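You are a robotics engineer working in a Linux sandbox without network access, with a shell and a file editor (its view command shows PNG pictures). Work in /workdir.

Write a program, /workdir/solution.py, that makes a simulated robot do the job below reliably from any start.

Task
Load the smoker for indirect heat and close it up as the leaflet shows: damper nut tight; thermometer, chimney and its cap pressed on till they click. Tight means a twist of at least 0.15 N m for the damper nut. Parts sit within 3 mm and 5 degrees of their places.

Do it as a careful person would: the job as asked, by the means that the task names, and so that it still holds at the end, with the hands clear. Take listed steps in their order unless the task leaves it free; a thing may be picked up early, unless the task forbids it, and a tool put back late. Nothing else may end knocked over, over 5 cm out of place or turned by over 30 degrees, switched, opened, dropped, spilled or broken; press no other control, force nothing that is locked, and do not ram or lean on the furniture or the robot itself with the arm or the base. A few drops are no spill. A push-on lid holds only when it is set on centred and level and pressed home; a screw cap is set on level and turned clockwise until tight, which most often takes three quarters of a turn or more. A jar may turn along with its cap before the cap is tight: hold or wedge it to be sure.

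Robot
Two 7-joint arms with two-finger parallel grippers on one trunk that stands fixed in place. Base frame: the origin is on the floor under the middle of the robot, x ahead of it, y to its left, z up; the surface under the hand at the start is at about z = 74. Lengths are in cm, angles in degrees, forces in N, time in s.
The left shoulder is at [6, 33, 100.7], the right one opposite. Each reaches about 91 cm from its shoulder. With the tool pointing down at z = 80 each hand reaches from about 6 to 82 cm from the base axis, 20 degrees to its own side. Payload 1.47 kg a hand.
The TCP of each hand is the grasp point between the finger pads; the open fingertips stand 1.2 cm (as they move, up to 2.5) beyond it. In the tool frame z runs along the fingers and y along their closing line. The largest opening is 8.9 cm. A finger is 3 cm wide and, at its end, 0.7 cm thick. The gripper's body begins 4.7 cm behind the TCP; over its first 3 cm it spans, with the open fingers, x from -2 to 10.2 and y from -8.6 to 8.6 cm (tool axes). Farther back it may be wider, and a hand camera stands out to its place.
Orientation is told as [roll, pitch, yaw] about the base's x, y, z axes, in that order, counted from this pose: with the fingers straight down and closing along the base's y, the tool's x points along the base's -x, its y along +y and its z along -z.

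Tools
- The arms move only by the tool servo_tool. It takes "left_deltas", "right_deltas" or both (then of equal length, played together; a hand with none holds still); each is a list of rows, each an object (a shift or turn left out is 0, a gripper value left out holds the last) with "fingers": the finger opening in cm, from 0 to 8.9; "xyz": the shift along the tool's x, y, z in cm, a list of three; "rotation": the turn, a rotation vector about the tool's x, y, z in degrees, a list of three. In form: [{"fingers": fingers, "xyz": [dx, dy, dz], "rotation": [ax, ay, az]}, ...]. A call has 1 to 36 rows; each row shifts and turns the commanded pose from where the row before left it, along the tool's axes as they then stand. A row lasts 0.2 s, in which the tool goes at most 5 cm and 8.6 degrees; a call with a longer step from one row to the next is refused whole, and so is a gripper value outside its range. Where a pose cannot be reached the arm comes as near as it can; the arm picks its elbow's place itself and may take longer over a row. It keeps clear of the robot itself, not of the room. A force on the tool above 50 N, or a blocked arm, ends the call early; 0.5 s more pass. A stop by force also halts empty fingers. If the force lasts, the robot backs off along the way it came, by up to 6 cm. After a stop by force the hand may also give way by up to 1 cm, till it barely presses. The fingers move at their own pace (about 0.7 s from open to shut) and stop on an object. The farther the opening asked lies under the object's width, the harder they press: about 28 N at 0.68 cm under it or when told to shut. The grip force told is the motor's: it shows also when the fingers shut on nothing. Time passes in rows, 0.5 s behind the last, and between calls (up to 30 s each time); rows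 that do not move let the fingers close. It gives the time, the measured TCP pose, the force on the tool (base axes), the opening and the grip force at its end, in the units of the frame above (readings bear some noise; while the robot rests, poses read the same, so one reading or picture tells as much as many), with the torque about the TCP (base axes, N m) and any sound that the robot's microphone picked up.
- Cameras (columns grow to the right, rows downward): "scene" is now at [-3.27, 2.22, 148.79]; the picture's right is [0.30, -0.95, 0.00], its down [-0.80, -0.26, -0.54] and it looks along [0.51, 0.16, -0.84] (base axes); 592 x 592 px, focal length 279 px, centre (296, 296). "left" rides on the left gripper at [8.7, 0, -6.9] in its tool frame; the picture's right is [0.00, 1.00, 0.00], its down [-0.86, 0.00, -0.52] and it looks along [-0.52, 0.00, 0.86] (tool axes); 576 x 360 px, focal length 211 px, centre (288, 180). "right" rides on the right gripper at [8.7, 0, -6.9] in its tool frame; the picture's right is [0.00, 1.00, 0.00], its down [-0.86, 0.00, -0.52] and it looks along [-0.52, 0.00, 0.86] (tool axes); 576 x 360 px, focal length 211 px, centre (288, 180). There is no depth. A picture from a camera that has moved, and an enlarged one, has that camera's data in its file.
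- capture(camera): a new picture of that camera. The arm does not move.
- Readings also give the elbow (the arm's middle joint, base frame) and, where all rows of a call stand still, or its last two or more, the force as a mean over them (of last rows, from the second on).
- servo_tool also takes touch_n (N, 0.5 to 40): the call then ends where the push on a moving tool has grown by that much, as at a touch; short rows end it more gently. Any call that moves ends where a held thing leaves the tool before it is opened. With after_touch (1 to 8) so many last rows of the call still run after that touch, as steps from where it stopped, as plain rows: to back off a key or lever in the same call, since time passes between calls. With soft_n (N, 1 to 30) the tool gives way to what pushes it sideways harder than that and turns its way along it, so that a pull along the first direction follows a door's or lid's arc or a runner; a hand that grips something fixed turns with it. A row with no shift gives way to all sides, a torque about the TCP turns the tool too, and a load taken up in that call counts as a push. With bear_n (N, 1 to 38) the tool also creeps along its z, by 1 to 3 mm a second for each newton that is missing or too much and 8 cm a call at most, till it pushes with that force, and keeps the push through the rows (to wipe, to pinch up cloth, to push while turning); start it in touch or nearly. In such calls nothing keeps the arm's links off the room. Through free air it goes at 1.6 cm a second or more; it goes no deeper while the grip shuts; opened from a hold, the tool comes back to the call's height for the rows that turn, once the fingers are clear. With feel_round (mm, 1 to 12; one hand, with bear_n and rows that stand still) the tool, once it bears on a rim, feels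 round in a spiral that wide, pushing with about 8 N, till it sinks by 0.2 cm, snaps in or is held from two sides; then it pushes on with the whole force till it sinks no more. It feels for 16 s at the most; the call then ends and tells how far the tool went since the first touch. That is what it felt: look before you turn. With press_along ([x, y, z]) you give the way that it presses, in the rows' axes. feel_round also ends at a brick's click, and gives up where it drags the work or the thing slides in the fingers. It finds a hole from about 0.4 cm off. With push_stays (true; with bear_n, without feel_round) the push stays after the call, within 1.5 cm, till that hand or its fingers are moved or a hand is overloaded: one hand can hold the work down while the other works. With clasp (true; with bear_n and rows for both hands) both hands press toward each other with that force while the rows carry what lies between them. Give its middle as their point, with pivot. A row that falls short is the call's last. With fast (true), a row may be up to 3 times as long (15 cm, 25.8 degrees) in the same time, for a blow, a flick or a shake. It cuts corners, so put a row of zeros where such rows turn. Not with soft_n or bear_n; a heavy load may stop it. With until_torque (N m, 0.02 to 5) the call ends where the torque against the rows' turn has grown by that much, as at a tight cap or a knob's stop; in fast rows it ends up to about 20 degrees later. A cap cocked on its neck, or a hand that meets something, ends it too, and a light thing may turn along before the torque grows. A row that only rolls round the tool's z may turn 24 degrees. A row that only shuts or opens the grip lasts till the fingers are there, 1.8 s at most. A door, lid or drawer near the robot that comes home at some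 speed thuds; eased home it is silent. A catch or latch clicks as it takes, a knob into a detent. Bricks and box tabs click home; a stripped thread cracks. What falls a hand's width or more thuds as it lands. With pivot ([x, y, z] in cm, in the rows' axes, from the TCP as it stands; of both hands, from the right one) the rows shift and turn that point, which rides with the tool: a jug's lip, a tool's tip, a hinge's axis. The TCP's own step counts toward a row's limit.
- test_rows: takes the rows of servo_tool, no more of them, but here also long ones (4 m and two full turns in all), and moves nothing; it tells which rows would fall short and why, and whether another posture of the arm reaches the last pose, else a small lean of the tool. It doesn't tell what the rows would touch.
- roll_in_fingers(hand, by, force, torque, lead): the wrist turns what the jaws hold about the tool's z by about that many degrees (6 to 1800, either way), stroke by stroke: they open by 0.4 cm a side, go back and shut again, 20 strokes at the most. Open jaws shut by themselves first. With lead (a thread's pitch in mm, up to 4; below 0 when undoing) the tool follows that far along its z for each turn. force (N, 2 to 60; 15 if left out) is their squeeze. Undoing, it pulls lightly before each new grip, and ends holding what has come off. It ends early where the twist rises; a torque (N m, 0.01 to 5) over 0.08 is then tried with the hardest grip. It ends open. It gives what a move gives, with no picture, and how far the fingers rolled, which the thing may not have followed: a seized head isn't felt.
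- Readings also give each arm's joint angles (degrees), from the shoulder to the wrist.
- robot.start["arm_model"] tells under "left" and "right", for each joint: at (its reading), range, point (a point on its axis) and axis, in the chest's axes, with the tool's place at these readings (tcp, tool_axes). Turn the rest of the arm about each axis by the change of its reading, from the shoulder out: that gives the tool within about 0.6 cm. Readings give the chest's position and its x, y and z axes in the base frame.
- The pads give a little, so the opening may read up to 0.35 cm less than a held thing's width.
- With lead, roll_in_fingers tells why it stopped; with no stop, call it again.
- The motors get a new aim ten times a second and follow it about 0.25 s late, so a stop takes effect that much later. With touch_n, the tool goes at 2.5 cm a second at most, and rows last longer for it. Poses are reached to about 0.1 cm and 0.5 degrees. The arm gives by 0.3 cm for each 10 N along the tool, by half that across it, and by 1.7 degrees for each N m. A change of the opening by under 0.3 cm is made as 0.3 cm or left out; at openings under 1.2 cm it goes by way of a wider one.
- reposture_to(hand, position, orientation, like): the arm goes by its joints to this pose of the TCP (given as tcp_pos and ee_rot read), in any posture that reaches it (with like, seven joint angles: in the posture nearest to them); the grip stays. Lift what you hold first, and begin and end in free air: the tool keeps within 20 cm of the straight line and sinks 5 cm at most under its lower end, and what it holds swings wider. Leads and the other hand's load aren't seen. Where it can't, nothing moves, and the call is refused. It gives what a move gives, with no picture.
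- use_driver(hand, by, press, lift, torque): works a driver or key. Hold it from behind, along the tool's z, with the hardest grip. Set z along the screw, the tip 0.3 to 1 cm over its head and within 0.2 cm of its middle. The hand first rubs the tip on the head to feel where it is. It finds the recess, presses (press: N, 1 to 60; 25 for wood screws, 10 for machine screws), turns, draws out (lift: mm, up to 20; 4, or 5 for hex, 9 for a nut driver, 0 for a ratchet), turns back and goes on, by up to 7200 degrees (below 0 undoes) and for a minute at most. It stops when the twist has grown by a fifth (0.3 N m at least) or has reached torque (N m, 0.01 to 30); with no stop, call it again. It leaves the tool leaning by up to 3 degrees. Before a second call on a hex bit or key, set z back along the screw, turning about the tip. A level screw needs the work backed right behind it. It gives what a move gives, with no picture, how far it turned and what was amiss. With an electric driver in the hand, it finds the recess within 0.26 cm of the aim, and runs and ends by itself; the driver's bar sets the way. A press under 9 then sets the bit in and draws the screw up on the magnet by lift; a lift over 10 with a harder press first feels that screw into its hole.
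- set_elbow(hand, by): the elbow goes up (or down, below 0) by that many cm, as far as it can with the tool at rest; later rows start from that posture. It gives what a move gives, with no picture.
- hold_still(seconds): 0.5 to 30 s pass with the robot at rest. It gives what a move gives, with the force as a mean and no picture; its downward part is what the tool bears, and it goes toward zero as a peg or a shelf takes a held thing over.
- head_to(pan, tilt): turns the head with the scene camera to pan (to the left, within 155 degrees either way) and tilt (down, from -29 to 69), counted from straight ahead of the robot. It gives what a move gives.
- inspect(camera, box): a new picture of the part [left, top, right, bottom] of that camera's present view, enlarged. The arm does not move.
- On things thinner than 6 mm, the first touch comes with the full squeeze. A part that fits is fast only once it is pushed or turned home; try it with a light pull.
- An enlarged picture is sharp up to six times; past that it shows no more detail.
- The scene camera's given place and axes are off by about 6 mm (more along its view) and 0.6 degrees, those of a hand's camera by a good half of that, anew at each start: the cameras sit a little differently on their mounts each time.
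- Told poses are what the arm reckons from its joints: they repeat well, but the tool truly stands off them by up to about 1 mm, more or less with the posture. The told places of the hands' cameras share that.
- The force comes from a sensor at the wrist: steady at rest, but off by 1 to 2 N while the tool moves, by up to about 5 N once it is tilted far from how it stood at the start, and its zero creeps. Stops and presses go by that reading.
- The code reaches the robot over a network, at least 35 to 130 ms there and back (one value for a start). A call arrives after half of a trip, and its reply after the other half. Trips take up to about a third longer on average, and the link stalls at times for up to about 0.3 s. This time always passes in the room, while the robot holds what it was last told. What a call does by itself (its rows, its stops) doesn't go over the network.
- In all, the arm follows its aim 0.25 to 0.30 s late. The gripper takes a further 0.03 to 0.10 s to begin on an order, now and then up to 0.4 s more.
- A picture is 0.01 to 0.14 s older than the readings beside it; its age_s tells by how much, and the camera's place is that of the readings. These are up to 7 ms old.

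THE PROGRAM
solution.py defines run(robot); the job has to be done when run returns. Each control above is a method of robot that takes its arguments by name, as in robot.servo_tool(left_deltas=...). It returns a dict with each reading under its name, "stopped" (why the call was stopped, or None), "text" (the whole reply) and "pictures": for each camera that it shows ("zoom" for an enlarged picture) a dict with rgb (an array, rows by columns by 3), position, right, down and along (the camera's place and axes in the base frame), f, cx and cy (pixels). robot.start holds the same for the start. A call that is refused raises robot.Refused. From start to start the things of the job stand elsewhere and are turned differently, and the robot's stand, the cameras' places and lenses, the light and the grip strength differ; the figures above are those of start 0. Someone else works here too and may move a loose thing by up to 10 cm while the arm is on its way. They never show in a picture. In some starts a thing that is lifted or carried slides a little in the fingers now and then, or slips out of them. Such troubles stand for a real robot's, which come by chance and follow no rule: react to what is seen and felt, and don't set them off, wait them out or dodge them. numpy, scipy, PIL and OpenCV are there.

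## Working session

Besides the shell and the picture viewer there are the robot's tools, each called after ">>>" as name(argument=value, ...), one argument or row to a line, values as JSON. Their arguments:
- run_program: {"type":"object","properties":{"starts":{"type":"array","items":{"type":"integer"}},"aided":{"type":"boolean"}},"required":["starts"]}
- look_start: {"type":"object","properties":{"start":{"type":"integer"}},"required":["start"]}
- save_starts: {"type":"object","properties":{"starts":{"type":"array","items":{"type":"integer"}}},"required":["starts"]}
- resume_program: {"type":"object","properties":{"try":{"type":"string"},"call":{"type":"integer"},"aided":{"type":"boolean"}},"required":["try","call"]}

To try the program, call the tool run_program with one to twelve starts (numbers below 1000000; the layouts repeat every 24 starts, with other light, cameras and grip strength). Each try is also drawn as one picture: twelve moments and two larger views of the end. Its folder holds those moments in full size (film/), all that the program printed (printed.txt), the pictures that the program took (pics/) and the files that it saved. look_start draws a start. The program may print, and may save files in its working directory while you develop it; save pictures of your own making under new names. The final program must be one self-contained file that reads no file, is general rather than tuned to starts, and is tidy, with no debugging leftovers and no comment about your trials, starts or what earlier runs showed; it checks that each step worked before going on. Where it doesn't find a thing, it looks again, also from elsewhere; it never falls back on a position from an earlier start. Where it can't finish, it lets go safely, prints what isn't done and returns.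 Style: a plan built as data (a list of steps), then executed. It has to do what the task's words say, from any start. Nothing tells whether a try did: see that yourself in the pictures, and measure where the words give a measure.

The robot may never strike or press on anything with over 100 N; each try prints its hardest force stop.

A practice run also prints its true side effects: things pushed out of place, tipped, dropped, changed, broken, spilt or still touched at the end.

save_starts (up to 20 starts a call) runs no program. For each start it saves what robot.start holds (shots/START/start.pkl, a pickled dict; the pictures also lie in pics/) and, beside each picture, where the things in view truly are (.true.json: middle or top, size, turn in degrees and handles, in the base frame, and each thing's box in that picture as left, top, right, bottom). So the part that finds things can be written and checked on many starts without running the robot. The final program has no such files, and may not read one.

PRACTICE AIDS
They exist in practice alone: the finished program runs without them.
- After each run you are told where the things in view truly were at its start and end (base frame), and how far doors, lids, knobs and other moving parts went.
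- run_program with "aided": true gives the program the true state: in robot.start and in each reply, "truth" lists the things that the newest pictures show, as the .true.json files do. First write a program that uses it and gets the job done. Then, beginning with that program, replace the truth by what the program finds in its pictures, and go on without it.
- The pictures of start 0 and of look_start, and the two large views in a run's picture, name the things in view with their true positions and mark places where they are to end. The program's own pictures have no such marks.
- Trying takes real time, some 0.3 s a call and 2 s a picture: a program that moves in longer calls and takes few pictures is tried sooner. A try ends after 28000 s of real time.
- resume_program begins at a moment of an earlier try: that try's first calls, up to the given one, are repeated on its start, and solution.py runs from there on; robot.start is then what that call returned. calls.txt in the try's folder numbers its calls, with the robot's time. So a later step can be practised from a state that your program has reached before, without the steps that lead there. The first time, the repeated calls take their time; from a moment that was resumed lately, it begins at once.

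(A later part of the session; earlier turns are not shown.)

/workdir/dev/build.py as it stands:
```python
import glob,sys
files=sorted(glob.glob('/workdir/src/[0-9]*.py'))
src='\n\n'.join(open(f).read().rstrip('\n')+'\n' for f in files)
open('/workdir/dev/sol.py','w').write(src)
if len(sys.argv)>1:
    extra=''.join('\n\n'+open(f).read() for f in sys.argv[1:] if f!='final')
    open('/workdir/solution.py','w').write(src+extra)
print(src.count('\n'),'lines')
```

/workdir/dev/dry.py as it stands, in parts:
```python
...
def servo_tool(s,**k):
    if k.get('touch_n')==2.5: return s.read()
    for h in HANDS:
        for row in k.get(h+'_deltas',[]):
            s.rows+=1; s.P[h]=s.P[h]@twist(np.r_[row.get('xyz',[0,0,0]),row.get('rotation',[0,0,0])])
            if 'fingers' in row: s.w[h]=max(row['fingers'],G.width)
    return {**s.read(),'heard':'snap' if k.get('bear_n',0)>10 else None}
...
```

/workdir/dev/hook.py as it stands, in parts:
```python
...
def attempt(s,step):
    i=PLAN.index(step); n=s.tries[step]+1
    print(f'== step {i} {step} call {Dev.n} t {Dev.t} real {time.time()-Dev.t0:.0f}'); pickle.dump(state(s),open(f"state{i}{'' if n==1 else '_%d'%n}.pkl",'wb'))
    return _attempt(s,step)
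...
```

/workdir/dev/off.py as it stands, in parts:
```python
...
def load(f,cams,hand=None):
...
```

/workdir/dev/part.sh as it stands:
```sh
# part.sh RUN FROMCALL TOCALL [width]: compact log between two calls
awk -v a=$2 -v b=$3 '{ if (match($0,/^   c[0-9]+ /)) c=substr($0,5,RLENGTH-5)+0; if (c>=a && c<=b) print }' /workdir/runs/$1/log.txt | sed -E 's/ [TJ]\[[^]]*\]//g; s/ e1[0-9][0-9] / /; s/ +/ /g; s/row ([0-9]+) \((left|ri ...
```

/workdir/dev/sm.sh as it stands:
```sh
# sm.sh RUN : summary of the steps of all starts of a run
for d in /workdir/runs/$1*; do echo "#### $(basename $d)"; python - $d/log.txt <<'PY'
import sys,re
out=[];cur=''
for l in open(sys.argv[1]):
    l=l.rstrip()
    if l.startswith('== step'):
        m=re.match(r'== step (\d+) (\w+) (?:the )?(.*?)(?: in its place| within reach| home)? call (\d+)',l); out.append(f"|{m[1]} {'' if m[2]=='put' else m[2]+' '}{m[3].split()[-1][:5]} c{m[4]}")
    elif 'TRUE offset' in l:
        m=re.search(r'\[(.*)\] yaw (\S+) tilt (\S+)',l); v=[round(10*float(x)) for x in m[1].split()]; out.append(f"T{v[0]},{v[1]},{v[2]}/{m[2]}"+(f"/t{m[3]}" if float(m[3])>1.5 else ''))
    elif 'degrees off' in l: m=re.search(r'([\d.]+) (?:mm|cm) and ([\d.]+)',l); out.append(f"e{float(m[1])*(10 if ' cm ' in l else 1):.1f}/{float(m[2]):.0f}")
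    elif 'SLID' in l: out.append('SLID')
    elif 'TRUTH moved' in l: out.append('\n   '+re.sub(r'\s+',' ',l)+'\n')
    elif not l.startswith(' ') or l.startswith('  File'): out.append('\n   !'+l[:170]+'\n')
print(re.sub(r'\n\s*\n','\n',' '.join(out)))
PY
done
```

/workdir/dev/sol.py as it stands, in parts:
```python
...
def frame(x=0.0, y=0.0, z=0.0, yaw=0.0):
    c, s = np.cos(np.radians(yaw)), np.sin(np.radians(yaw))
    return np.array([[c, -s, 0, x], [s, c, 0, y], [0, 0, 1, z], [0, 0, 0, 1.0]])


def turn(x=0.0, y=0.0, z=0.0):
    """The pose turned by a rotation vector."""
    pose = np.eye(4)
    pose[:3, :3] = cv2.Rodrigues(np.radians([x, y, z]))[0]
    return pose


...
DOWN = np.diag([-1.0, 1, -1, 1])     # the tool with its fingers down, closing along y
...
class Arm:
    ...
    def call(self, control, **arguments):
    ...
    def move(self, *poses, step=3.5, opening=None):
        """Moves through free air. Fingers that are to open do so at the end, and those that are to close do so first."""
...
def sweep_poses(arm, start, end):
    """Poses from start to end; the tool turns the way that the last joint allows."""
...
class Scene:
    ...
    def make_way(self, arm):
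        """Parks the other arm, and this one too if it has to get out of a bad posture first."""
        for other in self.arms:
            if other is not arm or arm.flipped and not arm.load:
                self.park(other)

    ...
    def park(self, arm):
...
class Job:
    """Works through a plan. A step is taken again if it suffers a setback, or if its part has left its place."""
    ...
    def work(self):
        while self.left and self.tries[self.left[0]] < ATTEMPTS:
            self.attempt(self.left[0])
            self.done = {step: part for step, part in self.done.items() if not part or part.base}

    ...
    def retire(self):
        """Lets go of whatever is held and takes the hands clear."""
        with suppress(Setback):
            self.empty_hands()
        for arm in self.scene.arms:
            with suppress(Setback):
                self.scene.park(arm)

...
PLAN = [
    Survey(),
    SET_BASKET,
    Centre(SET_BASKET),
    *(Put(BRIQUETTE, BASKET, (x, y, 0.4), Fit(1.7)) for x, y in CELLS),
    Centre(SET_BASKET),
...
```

```bash
cd /workdir; sed -i "s/if k.get('touch_n')==2.5: return s.read()/if k.get('touch_n')==2.5: return {**s.read(),'stopped':'touch'}/" dev/dry.py; cat dev/dry.sh; sh dev/dry.sh 2>&1 | cut -c1-420; cat dev/fake.py | head -40
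```

```text
# dry.sh [seed]
cd /workdir; python dev/build.py >/dev/null; cd dev; export OMP_NUM_THREADS=1; S=${1:+:$1}
(python dry.py 0$S 1$S 2$S 3$S 4$S 5$S > /tmp/a.txt 2>&1 & python dry.py 6$S 7$S 8$S 9$S 10$S 11$S > /tmp/b.txt 2>&1; wait); cat /tmp/a.txt /tmp/b.txt
0 26s rows 5114 stick r c8.8 t22/10; STAGE nut l c4.8 t30/30; dampe r c10.7 t30/30; STAGE cap l c0.0 t0/0; STAGE pipe r c4.0 t30/60 tip90; STAGE cap l c0.0 t0/0; The chimney cap stood 2.60 cm over the chimney pipe.; Trying to stand the chimney pipe the right way up: it is upside down.; The chimney cap stood 2.80 cm over the chimney pipe. 
1 25s rows 4727 DRAW True [51.5 17.2]; STAGE nut l c0.1 t0/0; STAGE cap l c0.0 t0/0; STAGE pipe r c4.0 t38/53 tip90; STAGE cap l c0.0 t0/0; The chimney cap stood 2.60 cm over the chimney pipe.; Trying to stand the chimney pipe the right way up: it is upside down.; The chimney cap stood 2.80 cm over the chimney pipe. 
2 23s rows 4752 stick l c10.2 t30/0; dampe r c8.6 t40/40; STAGE dampe r c8.6 t40/40; STAGE cap l c0.1 t0/0; STAGE pipe l c4.3 t30/60 tip90; STAGE cap l c0.1 t0/0; The chimney cap stood 2.60 cm over the chimney pipe.; Trying to stand the chimney pipe the right way up: it is upside down.; The chimney cap stood 2.80 cm over the chimney pipe. 
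3 27s rows 5103 STAGE therm r c4.9 t22/45; STAGE pipe l c5.4 t21/21 tip90; STAGE cap r c0.0 t0/0; STAGE pipe r c4.0 t30/60 tip90; STAGE cap r c0.0 t0/0; The chimney cap stood 2.60 cm over the chimney pipe.; Trying to stand the chimney pipe the right way up: it is upside down.; The chimney cap stood 2.80 cm over the chimney pipe. 
4 30s rows 5185 DRAW True [51.5 12.4]; STAGE pipe l c4.9 t23/67 tip180; STAGE cap l c0.0 t0/0; STAGE pipe l c4.1 t45/45 tip90; STAGE cap l c0.0 t0/0; The chimney cap stood 2.60 cm over the chimney pipe.; Trying to stand the chimney pipe the right way up: it is upside down.; The chimney cap stood 2.80 cm over the chimney pipe. 
5 28s rows 4932 STAGE pipe l c1.5 t15/0 tip90; STAGE cap l c0.0 t0/0; STAGE pipe r c4.0 t30/60 tip90; STAGE cap l c0.0 t0/0; The chimney cap stood 2.60 cm over the chimney pipe.; Trying to stand the chimney pipe the right way up: it is upside down.; The chimney cap stood 2.80 cm over the chimney pipe. 
6 29s rows 5115 stick r c9.9 t30/0; STAGE pipe l c2.0 t15/0 tip90; STAGE cap l c0.0 t0/0; STAGE pipe l c4.1 t45/45 tip90; STAGE cap l c0.0 t0/0; The chimney cap stood 2.60 cm over the chimney pipe.; Trying to stand the chimney pipe the right way up: it is upside down.; The chimney cap stood 2.80 cm over the chimney pipe. 
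7 32s rows 5707 DRAW True [56.7 11.2]; STAGE nut r c5.1 t5/45; reach therm o0.0 t10; pipe l c9.0 t27/67 tip180; STAGE pipe l c9.0 t27/67 tip180; STAGE cap l c0.2 t0/0; STAGE pipe r c4.1 t45/45 tip90; STAGE cap l c0.2 t0/0; reach cap o0.0 t8; The chimney cap stood 2.60 cm over the chimney pipe.; Trying to stand the chimney pipe the right way up: it is upside down.; The chimney cap stood 2.80 cm over the chimney pipe. 
8 25s rows 5113 STAGE dampe l c5.4 t30/30; nut r c7.3 t30/30; STAGE cap l c0.0 t0/0; STAGE pipe l c4.1 t45/45 tip90; STAGE cap l c0.0 t0/0; The chimney cap stood 2.60 cm over the chimney pipe.; Trying to stand the chimney pipe the right way up: it is upside down.; The chimney cap stood 2.80 cm over the chimney pipe. 
9 23s rows 5124 stick l c8.8 t22/10; cup l c8.6 t23/23; dampe r c8.4 t30/30; STAGE therm r c3.2 t12/45; STAGE cap l c0.3 t0/0; STAGE pipe r c4.0 t37/53 tip90; STAGE cap l c0.3 t0/0; reach cap o0.0 t10; The chimney cap stood 2.60 cm over the chimney pipe.; Trying to stand the chimney pipe the right way up: it is upside down.; The chimney cap stood 2.80 cm over the chimney pipe. 
10 27s rows 5038 pipe l c9.4 t33/30 tip90; STAGE pipe l c9.4 t33/30 tip90; STAGE cap l c0.0 t0/0; STAGE pipe r c4.0 t30/60 tip90; STAGE cap l c0.0 t0/0; The chimney cap stood 2.60 cm over the chimney pipe.; Trying to stand the chimney pipe the right way up: it is upside down.; The chimney cap stood 2.80 cm over the chimney pipe. 
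11 29s rows 5345 cup l c8.1 t15/15; nut r c10.1 t60/60; STAGE nut r c10.1 t60/60; STAGE pipe l c2.0 t45/0 tip90; STAGE cap r c0.0 t0/0; STAGE pipe r c4.0 t30/60 tip90; STAGE cap r c0.0 t0/0; The chimney cap stood 2.60 cm over the chimney pipe.; Trying to stand the chimney pipe the right way up: it is upside down.; The chimney cap stood 2.80 cm over the chimney pipe. 
"""offline planner harness: kinematic fake robot, no vision"""
import sys,pickle,time,json
sys.path.insert(0,'/workdir/dev')
import sol
from sol import *
from off import NAMES,truth,tool_of
import smalltruth
np.set_printoptions(precision=2,suppress=True,linewidth=160)
S0=pickle.load(open('/workdir/runs/016_start24/start0.pkl','rb'))
K={k.name:k for k in list(NAMES.values())+[BENCH]}
class Fake:
    class Refused(Exception): pass
    def __init__(s): s.start=dict(S0); s.P={h:PARKED[h].copy() for h in HANDS}; s.w={h:8.9 for h in HANDS}; s.start.update(s.read()); s.rows=0
    def read(s):
        r={'stopped':None,'text':''}
        for h,P in s.P.items():
            r[h+'_tcp_pos']=P[:3,3].tolist(); r[h+'_ee_rot']=Rotation.from_matrix((P@DOWN)[:3,:3]).as_euler('xyz',degrees=True).tolist(); r[h+'_grip_width']=s.w[h]; r[h+'_gripper_force']=10; r[h+'_elbow']=[0,0,125]; r[h+'_joint angles']=[0]*7
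        return r
    def servo_tool(s,**k):
        for h in HANDS:
            for row in k.get(h+'_deltas',[]):
                s.rows+=1
                s.P[h]=s.P[h]@twist(np.r_[row.get('xyz',[0,0,0]),row.get('rotation',[0,0,0])]); s.w[h]=row.get('fingers',s.w[h])
        return s.read()
    def test_rows(s,**k): return {}
    def reposture_to(s,**k): return s.read()
def restore(path):
    st=pickle.load(open(path,'rb')); job=Job(Fake(),PLAN); I=job.scene.inventory
    for t,x in zip(I,st['things']): t.pose,t.support,t.base,t.found=x[1],x[2],None if x[3] is None else I[x[3]],x[4]
    return job
def world(s):
    kn,_=pickle.load(open(f'/workdir/dev/known/known{s}.pkl','rb'))
    T=[Thing(K[n],p) for n,p in kn if K[n] is not PIPE]; x,y,z,yaw=smalltruth.S[s][3]
    T.append(Thing(PIPE,frame(x,y,74,yaw+90)@PIPE.rests[1]))
    if not any(t.kind is CAP for t in T):
        x,y,z,yaw=smalltruth.S[s][4]; T.append(Thing(CAP,frame(x,y,74,yaw)@CAP.rests[1]))
    for t in T: straighten(t)
    job=Job(Fake(),PLAN); job.scene.inventory=T; job.scene.bench=T[0]
    return job
PUTS=[s for s in PLAN if hasattr(s,'place')]
```

```bash
cd /workdir/dev; cat > e6.py <<'EOF'
ATTEMPTS=5
START=int(os.getcwd().split('start')[-1]) if 'start' in os.getcwd() else -1
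def flip_test(job):
    sc=job.scene; arm=sc.arms[0]; sc.park(sc.arms[1]); sc.park(arm)
    print('FLIP TEST')
    arm.call('reposture_to',hand='left',position=[30.45,0.28,100],orientation=[0,0,-135],like=[12,36,58,107,144,-58,-49])
    with suppress(Setback):
        p=frame(31.2,-4.4,97,99.8)@turn(y=-10.6)@DOWN
        arm.move(*sweep_poses(arm,arm.pose,p))
    print('flipped',arm.flipped)
    try: sc.make_way(arm)
    except Setback as e: print('FAILED',e)
def experiment(robot):
    job=Job(robot,PLAN)
    try:
        if START==14:
            job.attempt(PLAN[0]); flip_test(job)
        job.work()
    finally:
        job.retire()
        for task in dict.fromkeys(map(str, job.left)): print(f"Not done: {task}.")
EOF
python build.py hook.py e6.py; ls /workdir/runs/027_start35 | head -5; grep -n "getcwd\|abspath" hook.py | cut -c1-80; python - <<'EOF'
import pickle
st=pickle.load(open('/workdir/runs/027_start35/state27.pkl','rb'))
print([x[5] for x in st['things']][:2])
EOF
```

```text
2484 lines
calls.txt
film
film.png
fits.pkl
log.txt
40:    _View(s,picture,camera,opening); Dev.v+=1; s.id=Dev.v; s.path=os.path.abs
[[], ['/workdir/runs/027_start35/v033.pkl', '/workdir/runs/027_start35/v008.pkl', '/workdir/runs/027_start35/v032.pkl', '/workdir/runs/027_start35/v007.pkl', '/workdir/runs/027_start35/v034.pkl', '/workdir/runs/027_start35/v035.pkl']]
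```

>>> run_program(
  starts=[14,15,16,17],
  aided=true,
)

```text
start 14: the program ran to its end; ended at 116 s after 83 calls; force stops 0; side effects: none; picture: runs/028_start14/film.png
truly, at the start (base frame, cm): smoker firebox middle [67.9, 10.2, 80.1], turned -89.0 degrees; charcoal basket middle [42.9, 49.0, 77.0], turned 16.0 degrees; charcoal briquette middle [39.7, 30.1, 75.4], turned -58.0 degrees; charcoal briquette middle [48.0, 9.8, 75.4], turned 80.0 degrees; charcoal briquette middle [39.9, 21.7, 75.4], turned -96.0 degrees; charcoal briquette middle [47.1, 36.3, 75.4], turned -92.0 degrees; charcoal briquette middle [48.0, 29.4, 75.4], turned -93.0 degrees; charcoal briquette middle [49.0, 21.0, 75.4], turned 114.0 degrees; hickory stick middle [40.4, 11.2, 75.2], turned 3.0 degrees; hickory stick middle [54.0, -1.0, 75.2], turned 14.0 degrees; heat baffle middle [47.3, -4.8, 77.2], turned 0.0 degrees; drip pan middle [41.7, -24.3, 76.1], turned -5.0 degrees; cooking grate middle [60.3, -21.8, 75.9], turned -90.0 degrees; peppered brisket piece middle [40.9, -1.8, 76.0], turned -3.0 degrees; smoker lid middle [61.0, 43.8, 79.2], turned -90.0 degrees; vent damper middle [83.3, 2.3, 74.4], turned -72.0 degrees
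truly, at the end (base frame, cm): smoker firebox middle [67.9, 10.2, 80.1], turned -89.0 degrees; charcoal basket middle [42.9, 49.0, 77.0], turned 16.0 degrees; charcoal briquette middle [39.7, 30.1, 75.4], turned -58.0 degrees; charcoal briquette middle [48.0, 9.8, 75.4], turned 80.0 degrees; charcoal briquette middle [39.9, 21.7, 75.4], turned -96.0 degrees; charcoal briquette middle [47.1, 36.3, 75.4], turned -92.0 degrees; charcoal briquette middle [48.0, 29.4, 75.4], turned -93.0 degrees; charcoal briquette middle [49.0, 21.0, 75.4], turned 114.0 degrees; hickory stick middle [40.4, 11.2, 75.2], turned 3.0 degrees; hickory stick middle [54.0, -1.0, 75.2], turned 14.0 degrees; heat baffle middle [47.3, -4.8, 77.2], turned 0.0 degrees; drip pan middle [41.7, -24.3, 76.1], turned -5.0 degrees; cooking grate middle [60.3, -21.8, 75.9], turned -90.0 degrees; peppered brisket piece middle [40.9, -1.8, 76.0], turned -3.0 degrees; smoker lid middle [61.0, 43.8, 79.2], turned -90.0 degrees; vent damper middle [83.3, 2.3, 74.4], turned -72.0 degrees

start 15: the program ran to its end; ended at 1672 s after 1070 calls; force stops 0; side effects: none; picture: runs/028_start15/film.png
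truly, at the start (base frame, cm): smoker firebox middle [45.5, 5.6, 80.1], turned -90.0 degrees; charcoal basket middle [26.2, 43.0, 77.0], turned 1.0 degrees; charcoal briquette middle [25.3, 30.6, 75.4], turned -107.0 degrees; charcoal briquette middle [22.6, 23.3, 75.4], turned -91.0 degrees; charcoal briquette middle [24.5, 11.7, 75.4], turned -158.0 degrees; charcoal briquette middle [31.7, 31.3, 75.4], turned -85.0 degrees; charcoal briquette middle [29.6, 23.1, 75.4], turned -56.0 degrees; charcoal briquette middle [31.6, 14.7, 75.4], turned -94.0 degrees; hickory stick middle [24.9, 2.6, 75.2], turned 5.0 degrees; hickory stick middle [31.1, 6.2, 75.2], turned -11.0 degrees; heat baffle middle [32.1, -10.1, 77.2], turned 6.0 degrees; drip pan middle [29.4, -31.8, 76.1], turned 0.0 degrees; cooking grate middle [45.3, -26.8, 75.9], turned -90.0 degrees; peppered brisket piece middle [24.9, -10.2, 76.0], turned 6.0 degrees; smoker lid middle [46.0, 38.8, 79.2], turned -90.0 degrees; vent damper middle [68.4, 8.5, 74.4], turned -72.0 degrees
truly, at the end (base frame, cm): smoker firebox middle [45.5, 5.6, 80.1], turned -90.0 degrees; smoker lid middle [45.5, 8.1, 90.7], turned -90.0 degrees; vent damper middle [45.5, 15.6, 92.1], turned -89.0 degrees; grease cup middle [45.5, -8.3, 80.4], turned -162.0 degrees; damper nut middle [45.4, 15.6, 93.3], turned 22.0 degrees; lid thermometer middle [41.3, 1.5, 93.5], turned -136.0 degrees; chimney pipe middle [49.5, -0.7, 94.3], turned -59.0 degrees; chimney cap middle [49.5, -0.7, 97.9], turned 134.0 degrees; black lead middle [45.0, -52.5, 74.3]; white lead middle [45.0, -64.7, 74.3]

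start 16: the program ran to its end; ended at 998 s after 727 calls; force stops 0; side effects: none; picture: runs/028_start16/film.png
truly, at the start (base frame, cm): smoker firebox middle [52.6, 15.2, 80.1], turned -86.0 degrees; charcoal basket middle [33.6, 55.5, 77.0], turned -175.0 degrees; charcoal briquette middle [30.4, 43.2, 75.4], turned -91.0 degrees; charcoal briquette middle [27.6, 32.5, 75.4], turned -91.0 degrees; charcoal briquette middle [29.0, 26.2, 75.4], turned -106.0 degrees; charcoal briquette middle [39.6, 40.8, 75.4], turned -97.0 degrees; charcoal briquette middle [36.5, 33.7, 75.4], turned -63.0 degrees; charcoal briquette middle [37.1, 26.5, 75.4], turned -90.0 degrees; hickory stick middle [28.8, 16.9, 75.2], turned -11.0 degrees; hickory stick middle [35.8, 18.1, 75.2], turned 17.0 degrees; heat baffle middle [38.2, 0.2, 77.2], turned 2.0 degrees; drip pan middle [34.0, -18.5, 76.1], turned -5.0 degrees; cooking grate middle [50.7, -17.4, 75.9], turned -90.0 degrees; peppered brisket piece middle [28.7, 3.4, 76.0], turned 13.0 degrees; smoker lid middle [54.7, 49.4, 79.2], turned -96.0 degrees; vent damper middle [68.8, 7.4, 74.4], turned -102.0 degrees
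truly, at the end (base frame, cm): smoker firebox middle [52.6, 15.2, 80.1], turned -86.0 degrees; smoker lid middle [52.4, 17.6, 90.7], turned -86.0 degrees; vent damper middle [68.8, 7.4, 74.4], turned -102.0 degrees; grease cup middle [53.7, 1.3, 80.4], turned 41.0 degrees; damper nut middle [76.8, -21.2, 74.8], turned 106.0 degrees; lid thermometer middle [70.9, 11.0, 75.5], turned 142.0 degrees; chimney pipe middle [72.6, 32.7, 75.9], turned 21.0 degrees; chimney cap middle [67.4, -8.6, 76.6], turned -53.0 degrees; white lead middle [50.0, -54.7, 74.3]; black lead middle [50.0, -42.5, 74.3]

start 17: the program ran to its end; ended at 843 s after 578 calls; force stops 0; side effects: none; picture: runs/028_start17/film.png
truly, at the start (base frame, cm): smoker firebox middle [50.7, 14.8, 80.1], turned -89.0 degrees; charcoal basket middle [32.1, 55.9, 77.0], turned 5.0 degrees; charcoal briquette middle [28.3, 43.0, 75.4], turned -36.0 degrees; charcoal briquette middle [28.6, 35.8, 75.4], turned -88.0 degrees; charcoal briquette middle [30.1, 24.9, 75.4], turned -76.0 degrees; charcoal briquette middle [37.6, 36.9, 75.4], turned -68.0 degrees; charcoal briquette middle [49.5, 43.4, 75.4], turned 155.0 degrees; charcoal briquette middle [37.1, 26.5, 75.4], turned -90.0 degrees; hickory stick middle [28.5, 15.4, 75.2], turned -2.0 degrees; hickory stick middle [37.5, 16.4, 75.2], turned 7.0 degrees; heat baffle middle [37.3, 0.2, 77.2], turned 0.0 degrees; drip pan middle [33.2, -17.9, 76.1], turned -3.0 degrees; cooking grate middle [50.3, -16.8, 75.9], turned -90.0 degrees; peppered brisket piece middle [29.9, 2.8, 76.0], turned -14.0 degrees; smoker lid middle [53.9, 60.2, 79.2], turned -3.0 degrees; vent damper middle [76.8, -28.5, 74.4], turned -63.0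 degrees
truly, at the end (base frame, cm): smoker firebox middle [50.7, 14.8, 80.1], turned -89.0 degrees; charcoal basket middle [50.3, 24.4, 79.9], turned 92.0 degrees; charcoal briquette middle [45.3, 26.9, 78.7], turned -88.0 degrees; charcoal briquette middle [55.5, 22.0, 78.7], turned -86.0 degrees; charcoal briquette middle [50.4, 21.7, 78.7], turned -88.0 degrees; charcoal briquette middle [50.2, 27.0, 78.7], turned -87.0 degrees; charcoal briquette middle [55.4, 27.3, 78.7], turned -179.0 degrees; charcoal briquette middle [45.4, 21.7, 78.7], turned -88.0 degrees; hickory stick middle [50.1, 27.1, 81.3], turned -86.0 degrees; hickory stick middle [38.6, 16.4, 75.2], turned 8.0 degrees; heat baffle middle [37.3, 0.2, 77.2], turned 0.0 degrees; drip pan middle [33.2, -17.9, 76.1], turned -3.0 degrees; cooking grate middle [50.3, -16.8, 75.9], turned -90.0 degrees; peppered brisket piece middle [29.9, 2.8, 76.0], turned -14.0 degrees; smoker lid middle [53.9, 60.2, 79.2], turned -3.0 degrees; vent damper middle [76.8, -28.5, 74.4], turned -63.0 degrees
```

```bash
cd /workdir; sh dev/sm.sh 028 | cut -c1-900; tail -32 runs/028_start14/log.txt | cut -c1-330
```

```text
#### 028_start14
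|0 find parts c0 
   !FLIP TEST
   !flipped True
   !FAILED the left arm is stuck
 |1 baske c39 
   !Trying to put the charcoal basket in its place: there is nowhere to look from.
 |1 baske c49 
   !Trying to put the charcoal basket in its place: there is nowhere to look from.
 |1 baske c59 
   !Trying to put the charcoal basket in its place: the left arm is stuck.
 |1 baske c61 
   !Trying to put the charcoal basket in its place: there is nowhere to look from.
 |1 baske c71 
   !Trying to put the charcoal basket in its place: there is nowhere to look from.
   !Not done: put the charcoal basket in its place.
   !Not done: centre the charcoal basket.
   !Not done: put the briquette in its place.
   !Not done: put the hickory stick in its place.
   !Not done: put the drip pan in its place.
   !Not done: centre the drip pan.
   !Not done: put the heat baffle in its place.
   !Not done: put the grease cup in its place.
   !Not done: put the cooking grate in its place.
   !Not done: put the brisket in its place.
   !Not done: bring the vent damper within reach.
   !Not done: bring the damper nut within reach.
   !Not done: bring the thermometer within reach.
   !Not done: bring the chimney pipe within reach.
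   !Not done: bring the chimney cap within reach.
   !Not done: put the lid in its place.
   !Not done: put the vent damper in its place.
   !Not done: put the damper nut in its place.
   !Not done: tighten the damper nut.
   !Not done: put the thermometer in its place.
   !Not done: press the thermometer home.
   !Not done: put the chimney pipe in its place.
   !Not done: stand the chimney pipe the right way up.
   !Not done: press the chimney pipe home.
   !Not done: put the chimney cap in its place.
   !Not done: press the chimney cap home.
   !END calls 83 t 116.4 real 197

#### 028_start15
|0 find parts c0 |1 baske c50 
    TRUTH moved charcoal basket [26.2 43. 77. ] -> [27.1 47. 77. ] tilt 0 call 62
   !Trying to put the charcoal basket in its place: the charcoal basket is not where it was.
 |1 baske c74 e1.1/0 T0,0,0/0 |2 centre baske c118 |3 briqu c118 e1.8/0 T1,1,0/0 |4 briqu c152 e4.3/0 T-3,2,0/0 
    TRUTH moved charcoal briquette [40.7 18.1 78.7] -> [40.5 17.8 78.7] tilt 0 call 199
 e0.4/0 T0,-2,0/0 |5 briqu c210 SLID e1.2/0 T1,-1,0/1 |6 briqu c244 e0.9/0 T0,1,0/1 |7 briqu c278 SLID e0.4/2 T0,0,0/-1 |8 briqu c321 
   !Trying to put the briquette in its place: the briquette left the fingers.
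 |8 briqu c359 e1.5/1 T0,1,0/1/t180 |9 centre baske c414 |10 stick c414 e1.5/0 T1,-2,0/0 |11 stick c440 SLID e0.3/1 T0,-1,0/1 |12 pan c465 e1.6/0 T-1,0,0/0 |13 centre pan c499 |14 baffl c499 e0.3/0 T-1,0,0/0 |15 cup c533 SLID e1.2/0 |16 grate c572 e0.9/0 T-1,0,0/0 |17 brisk c609 e1.1/0 T0,-1,0/0 |18 bring dampe c642 
   !Trying to bring the vent damper within reach: the vent damper left the fingers.
 |18 bring dampe c680 |19 bring nut c680 |20 bring therm c680 |21 bring pipe c680 |22 bring cap c680 |23 lid c680 e0.9/0 T-1,0,0/0 |24 dampe c712 
    TRUTH moved vent damper [68.4 8.4 74.4] -> [67.6 9.4 74.4] tilt 0 call 727
 e1.4/0 T-1,1,0/0 |25 nut c772 
   !Trying to put the damper nut in its place: the damper nut left the fingers.
 |25 nut c809 SLID e1.2/0 |26 tighten nut c855 |27 therm c873 SLID e0.4/0 |28 press therm c916 |29 pipe c924 SLID e0.7/0 |30 stand up c1014 e1.0/0 |31 press pipe c1058 |33 press cap c1068 
   !END calls 1070 t 1672.4 real 2374

#### 028_start16
|0 find parts c0 |1 baske c32 e0.9/0 T-1,1,0/0 |2 centre baske c66 |3 briqu c66 e1.9/0 T0,-2,0/0 e0.9/0 T0,-1,0/0 |4 briqu c117 SLID SLID e2.8/0 T-1,-3,0/1 e0.8/1 T0,-1,0/1 |5 briqu c176 e0.8/1 T-1,0,0/1 |6 briqu c210 e1.3/0 T1,1,0/0 |7 briqu c244 e1.3/0 T-1,-1,0/0 |8 briqu c281 
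    TRUTH moved charcoal briquette [37.1 26.5 75.4] -> [38.4 26.6 75.4] tilt 0 call 287
 e2.8/0 T0,2,0/0 
    TRUTH moved charcoal briquette [47.4 21.8 78.7] -> [47. 21.8 78.7] tilt 0 call 347
 e1.9/1 T0,-2,0/1 |9 centre baske c358 |10 stick c358 e0.7/0 T0,-1,0/1 |11 stick c382 e1.1/0 T0,1,0/0 |12 pan c407 SLID e0.9/0 T0,2,0/0 |13 centre pan c444 |14 baffl c444 e0.3/0 T-1,1,0/0 |15 cup c478 e1.5/0 |16 grate c517 e0.3/0 T0,0,0/0 |17 brisk c551 e0.7/1 T0,1,0/1 |18 bring dampe c587 |19 bring nut c587 |20 bring therm c587 |21 bring pipe c587 |22 bring cap c587 |23 lid c587 e0.3/0 T-1,0,0/0 |24 dampe c619 
   !Trying to put the vent damper in its place: there is no way to grip the vent damper.
 |24 dampe c628 
   !Trying to put the vent damper in its place: there is no way to grip the vent damper.
 |24 dampe c643 
   !Trying to put the vent damper in its place: there is no way to grip the vent damper.
 |24 dampe c695 
   !Trying to put the vent damper in its place: there is no way to grip the vent damper.
 |24 dampe c710 
   !Trying to put the vent damper in its place: there is no way to grip the vent damper.
   !Not done: put the vent damper in its place.
   !Not done: put the damper nut in its place.
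   !Not done: tighten the damper nut.
   !Not done: put the thermometer in its place.
   !Not done: press the thermometer home.
   !Not done: put the chimney pipe in its place.
   !Not done: stand the chimney pipe the right way up.
   !Not done: press the chimney pipe home.
   !Not done: put the chimney cap in its place.
   !Not done: press the chimney cap home.
   !END calls 727 t 998.0 real 1411

#### 028_start17
|0 find parts c0 |1 baske c32 e0.2/0 T-1,-2,0/1 |2 centre baske c69 |3 briqu c69 e2.3/1 T3,2,0/0 
    TRUTH moved charcoal briquette [55.4 26.9 78.7] -> [55.4 27.3 78.7] tilt 0 call 117
 e1.6/0 T-1,2,0/-1 |4 briqu c128 e0.8/0 T0,1,0/0 |5 briqu c164 e0.7/1 T0,0,0/1 |6 briqu c197 e0.9/0 T1,0,0/0 |7 briqu c234 e0.6/0 T0,1,0/2 |8 briqu c268 e2.6/0 T-1,-3,0/0 e0.3/1 T-1,0,0/0 |9 centre baske c325 |10 stick c325 e1.5/2 T-1,-1,0/2 |11 stick c351 
   !Trying to put the hickory stick in its place: the hickory stick was not gripped as it should be.
 |11 stick c372 
    TRUTH moved hickory stick [37.5 16.4 75.2] -> [37.9 16.4 75.2] tilt 0 call 399
   !Trying to put the hickory stick in its place: the hickory stick was not gripped as it should be.
 |11 stick c413 
   !Trying to put the hickory stick in its place: the hickory stick was not gripped as it should be.
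 |11 stick c496 
    TRUTH moved hickory stick [37.9 16.4 75.2] -> [38.3 16.4 75.2] tilt 0 call 522
   !Trying to put the hickory stick in its place: the hickory stick was not gripped as it should be.
 |11 stick c536 
   !Trying to put the hickory stick in its place: the hickory stick was not gripped as it should be.
   !Not done: put the hickory stick in its place.
   !Not done: put the drip pan in its place.
   !Not done: centre the drip pan.
   !Not done: put the heat baffle in its place.
   !Not done: put the grease cup in its place.
   !Not done: put the cooking grate in its place.
   !Not done: put the brisket in its place.
   !Not done: bring the vent damper within reach.
   !Not done: bring the damper nut within reach.
   !Not done: bring the thermometer within reach.
   !Not done: bring the chimney pipe within reach.
   !Not done: bring the chimney cap within reach.
   !Not done: put the lid in its place.
   !Not done: put the vent damper in its place.
   !Not done: put the damper nut in its place.
   !Not done: tighten the damper nut.
   !Not done: put the thermometer in its place.
   !Not done: press the thermometer home.
   !Not done: put the chimney pipe in its place.
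   !Not done: stand the chimney pipe the right way up.
   !Not done: press the chimney pipe home.
   !Not done: put the chimney cap in its place.
   !Not done: press the chimney cap home.
   !END calls 578 t 843.4 real 1187

   test: left hand would fall short: row 12, 13, 14, 15, 16, 17, 18, 19, 20, 21, 22, 23, 24 (row 12: joint 6, 7 at its end (1 is at the shoulder); short by 2.0 cm and 0.0 degrees; another posture of the arm reaches the last pose)
   c81 115s l 9  p[31.19,-3.18,102.93] r[-2.0,-6.1,101.5] F[0.1,0.1,-0.1] T[-0.01,0.01,0.0] w8.89 g0.2 J[23,42,66,72,141,-95,-175] e121  ['left hand out of reach,approached as far as the arm can: row 2 (row 2: joint 6,7 at its end (1 is at the shoulder); short by 2.1 cm and 0.0 degrees)']
Trying to put the charcoal basket in its place: there is nowhere to look from.
   test: left hand would fall short: row 12, 13, 14, 15, 16, 17, 18, 19, 20, 21, 22, 23, 24 (row 12: joint 6, 7 at its end (1 is at the shoulder); short by 2.3 cm and 0.0 degrees; another posture of the arm reaches the last pose)
   c83 116s l 9  p[31.15,-3.08,103.16] r[-2.0,-6.1,101.5] F[0.1,0.0,0.0] T[-0.02,0.01,0.0] w8.89 g0.0 J[23,41,66,72,141,-95,-175] e121  ['left hand out of reach,approached as far as the arm can: row 2 (row 2: joint 6,7 at its end (1 is at the shoulder); short by 2.1 cm and 0.0 degrees)']
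Not done: put the charcoal basket in its place.
Not done: centre the charcoal basket.
Not done: put the briquette in its place.
Not done: put the hickory stick in its place.
Not done: put the drip pan in its place.
Not done: centre the drip pan.
Not done: put the heat baffle in its place.
Not done: put the grease cup in its place.
Not done: put the cooking grate in its place.
Not done: put the brisket in its place.
Not done: bring the vent damper within reach.
Not done: bring the damper nut within reach.
Not done: bring the thermometer within reach.
Not done: bring the chimney pipe within reach.
Not done: bring the chimney cap within reach.
Not done: put the lid in its place.
Not done: put the vent damper in its place.
Not done: put the damper nut in its place.
Not done: tighten the damper nut.
Not done: put the thermometer in its place.
Not done: press the thermometer home.
Not done: put the chimney pipe in its place.
Not done: stand the chimney pipe the right way up.
Not done: press the chimney pipe home.
Not done: put the chimney cap in its place.
Not done: press the chimney cap home.
END calls 83 t 116.4 real 197
```

```bash
cd /workdir; awk '/FLIP TEST/,/step 1 /' runs/028_start14/log.txt | cut -c1-400; echo; sh dev/part.sh 028_start17 351 413 230
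```

```text
FLIP TEST
   c36 84s l reposture_to {'position': [30.45,0.28,100],'orientation': [0,0,-135],'like': [12,36,58,107,144,-58,-49]} p[30.39,0.26,100.03] r[0.0,-0.2,-134.8] F[0.2,0.0,0.1] T[-0.01,0.02,-0.01] w8.89 g0.1 J[6,29,68,92,152,-78,-57] e125  
   c37 89s l 19  p[31.26,-4.4,96.95] r[0.0,-10.7,99.7] F[0.1,0.3,0.2] T[-0.06,0.01,0.01] w8.89 g0.1 J[27,50,65,72,137,-95,-174] e118  
flipped True
   test: left hand would fall short: row 14, 15, 16, 17, 18, 19, 20, 21, 22, 23, 24, 25 (row 14: joint 6, 7 at its end (1 is at the shoulder); short by 2.6 cm and 0.0 degrees; another posture of the arm reaches the last pose)
   c39 90s l 11  p[31.3,-4.24,98.07] r[-0.6,-10.3,99.8] F[-0.3,0.3,0.1] T[-0.04,-0.03,-0.02] w8.89 g0.0 J[28,48,63,71,139,-95,-175] e119  ['left hand out of reach,approached as far as the arm can: row 2 (row 2: joint 6,7 at its end (1 is at the shoulder); short by 1.4 cm and 0.0 degrees)']
FAILED the left arm is stuck
== step 1 put the charcoal basket in its place call 39 t 89.9 real 162

 c355 479s l 19 p[36.41,12.24,84.73] r[-30.2,-10.3,97.8] F[-0.3,0.1,0.1] w3.61 g0.1 
 refit v109 hickory stick s0.74 n6 at[37.39 16.43 75.18] yaw 7.4 tilt 0.0 d[-0.01 0.02 0. ] | truth d[-0.11 0.03 -0.02] yaw 7.0 tilt 0
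 c357 481s l 8 {'touch_n': 4} p[36.41,12.23,81.78] r[-29.7,-10.2,97.2] F[-0.2,-0.2,0.3] w3.61 g0.0 
 c358 483s l 4 {'touch_n': 4} p[36.4,12.24,80.29] r[-30.3,-9.8,97.4] F[0.0,-0.1,0.0] w3.61 g0.0 
 refit v110 hickory stick s0.68 n6 at[37.38 16.45 75.18] yaw 7.4 tilt 0.0 d[-0.02 0.02 -0. ] | truth d[-0.12 0.05 -0.02] yaw 7.0 tilt 0
 c360 485s l 7 {'touch_n': 4} p[36.42,12.22,77.81] r[-30.2,-9.9,97.8] F[-0.1,-0.2,0.2] w3.61 g0.1 
 c361 486s l 2 p[36.49,12.05,78.1] r[-30.4,-9.6,97.7] F[0.2,-0.4,5.6] w1.52 g2.4 
 c362 488s l 2 p[36.48,12.05,78.05] r[-30.5,-9.6,97.8] F[0.0,-0.4,0.2] w3.61 g0.1 
 c363 490s l 3 p[36.45,12.17,81.77] r[-29.9,-10.0,97.6] F[0.0,-0.4,0.2] w3.63 g0.0 
 c365 494s l 15 p[41.4,7.0,95.64] r[0.0,-10.6,100.0] F[0.0,-0.2,-0.1] w8.88 g0.0 
 c368 497s l 10 p[38.72,22.2,98.66] r[0.2,31.1,100.0] F[0.3,0.0,0.0] w8.88 g0.2 
 c371 500s l 13 p[30.49,11.02,95.65] r[-0.1,-11.1,40.2] F[0.0,0.0,0.1] w8.88 g0.0 
 refit v112,111,113 firebox s0.69 n6 at[50.66 14.87 81.44] yaw -88.5 tilt 0.0 d[ 0.01 -0. -0. ] | truth d[-0.04 0.07 0.09] yaw -89.0 tilt 0
 refit v113,111,112 heat baffle s0.82 n6 at[37.26 0.19 77.17] yaw -0.1 tilt 0.0 d[-0. -0.02 -0. ] | truth d[-0.04 -0.01 -0.03] yaw 0.0 tilt 0
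 refit v111,112,113 brisket s0.72 n6 at[29.92 2.83 76. ] yaw 165.7 tilt 0.0 d[ 0.01 -0.01 -0. ] | truth d[ 0.02 0.03 -0. ] yaw -14.0 tilt 0
 refit v111,113,112 lid s0.67 n6 at[53.88 60.22 79.15] yaw -3.2 tilt 0.0 d[ 0. -0. -0.] | truth d[-0.02 0.02 -0.05] yaw -3.0 tilt 0
 search 1 least 0.55 0.4s: hickory stick [37.63 16.42 75.18] yaw 8 tilt 0 sup 0.75
Trying to put the hickory stick in its place: the hickory stick was not gripped as it should be.
== step 11 put the hickory stick in its place call 372 t 500.2 real 778
 c374 505s l 11 p[46.58,21.37,91.01] r[0.1,-10.9,40.2] F[0.1,-0.2,0.1] w8.88 g0.1 
 c377 508s l 12 p[51.17,19.53,91.05] r[0.2,-10.7,99.8] F[-0.1,-0.2,0.2] w8.88 g0.1 
 refit v114,115 charcoal basket s0.76 n6 at[50.32 24.42 79.86] yaw -88.2 tilt 0.0 d[-0.01 0.01 0. ] | truth d[ 0.02 0.02 -0.04] yaw 92.0 tilt 0
 c380 511s l 10 p[38.74,10.0,94.13] r[0.0,0.9,99.9] F[-0.2,0.2,0.1] w8.88 g0.0 
 c383 515s l 14 p[33.08,14.76,86.3] r[-0.2,-10.7,20.2] F[0.1,-0.3,-0.1] w8.88 g0.1 
 refit v116,117 hickory stick s0.75 n5 at[37.64 16.42 75.18] yaw 7.8 tilt 0.0 d[ 0.01 -0. -0. ] | truth d[-0.06 -0.08 -0.02] yaw 8.0 tilt 0
 c386 520s l 22 p[25.95,51.99,109.95] r[-0.2,0.0,99.8] F[0.3,-0.2,-0.1] w8.88 g0.0 
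 choose 0.3s hickory stick [37.64 16.42 75.18] yaw 8 tilt 0 sup 0.75 right cost 10.30 open 3.6 drop 0.00 tilts 31/10/0 tip[-0.25 3.68 1.63] to [50.4 21.8 80.1]
 c390 529s r 36 p[35.71,20.22,88.95] r[30.0,-10.0,-82.3] F[-1.3,0.5,0.0] w3.56 g0.1 
 c391 530s r 3 p[35.66,20.12,84.75] r[30.0,-9.9,-82.3] F[-1.1,0.1,-0.2] w3.56 g0.0 
 refit v118 hickory stick s0.75 n6 at[37.65 16.42 75.18] yaw 7.8 tilt 0.0 d[ 0.01 0. -0. ] | truth d[-0.05 -0.08 -0.02] yaw 8.0 tilt 0
 c393 531s r 2 p[35.64,20.26,84.77] r[30.0,-9.9,-82.3] F[-1.2,0.0,0.1] w3.56 g0.1 
 c394 534s r 8 {'touch_n': 4} p[35.65,20.3,81.74] r[30.0,-9.9,-82.3] F[-1.5,0.3,-0.3] w3.56 g0.0 
 c395 535s r 4 {'touch_n': 4} p[35.61,20.17,80.29] r[30.0,-9.9,-82.3] F[-1.2,0.1,-0.2] w3.56 g0.0 
 refit v119 hickory stick s0.72 n6 at[37.66 16.41 75.18] yaw 7.8 tilt 0.0 d[ 0. -0.01 -0. ] | truth d[-0.04 -0.09 -0.02] yaw 8.0 tilt 0
 c397 537s r 7 {'touch_n': 4} p[35.51,20.22,77.8] r[30.1,-10.4,-81.8] F[-1.4,0.0,0.0] w3.56 g0.0 
 c398 538s r 2 p[35.62,20.23,77.8] r[30.0,-9.9,-82.3] F[-1.2,0.2,-0.1] w3.56 g0.1 
 TRUTH moved hickory stick [37.5 16.4 75.2] -> [37.9 16.4 75.2] tilt 0 call 399
 c399 540s r 2 p[35.64,20.38,78.14] r[30.3,-9.7,-82.4] F[-0.6,0.3,4.8] w1.47 g2.2 
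 c400 542s r 2 p[35.62,20.36,78.16] r[30.4,-9.7,-82.4] F[-0.7,0.1,0.0] w3.61 g0.1 
 c401 543s r 3 p[35.64,20.21,81.81] r[29.9,-9.7,-82.3] F[-1.1,-0.1,-0.1] w3.61 g0.1 
 c403 547s r 16 p[35.38,16.29,98.83] r[-0.1,16.1,-80.1] F[-0.2,-0.2,0.3] w8.88 g0.0 
 c406 551s r 15 p[24.04,14.45,95.66] r[0.2,-11.0,0.0] F[-0.7,0.3,0.1] w8.88 g0.1 
 c409 558s r 31 p[25.87,-51.89,110.3] r[-0.2,-0.1,-100.1] F[-1.0,0.3,-0.1] w8.88 g0.1 
 c410 562s r reposture_to {'position': [26.0,-52.0,110.0],'orientation': [0.0,0.0,-99.99999999999999],'like': [10,-50,-30,127,-23,97,-95]} p[25.98,-51.99,110.03] r[0.0,0.0,-99.8] F[-0.8,-0.1,0.0] w8.88 g0.1 
 c412 568s l 23 p[37.13,7.09,97.7] r[0.1,1.3,100.4] F[-0.2,0.0,-0.1] w8.88 g0.0 
 refit v122,120,121 firebox s0.66 n6 at[50.65 14.87 81.44] yaw -88.5 tilt 0.0 d[-0. 0. -0.] | truth d[-0.05 0.07 0.09] yaw -89.0 tilt 0
 refit v122,120,121 heat baffle s0.75 n6 at[37.25 0.19 77.17] yaw -0.1 tilt 0.0 d[-0. 0. -0.] | truth d[-0.05 -0.01 -0.03] yaw 0.0 tilt 0
 refit v122,120,121 brisket s0.67 n6 at[29.91 2.81 76. ] yaw 165.5 tilt 0.0 d[-0.01 -0.02 -0. ] | truth d[ 0.01 0.01 -0. ] yaw -14.0 tilt 0
 search 1 least 0.55 0.4s: hickory stick [37.87 16.41 75.18] yaw 8 tilt 0 sup 0.73
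Trying to put the hickory stick in its place: the hickory stick was not gripped as it should be.
== step 11 put the hickory stick in its place call 413 t 567.9 real 854
```

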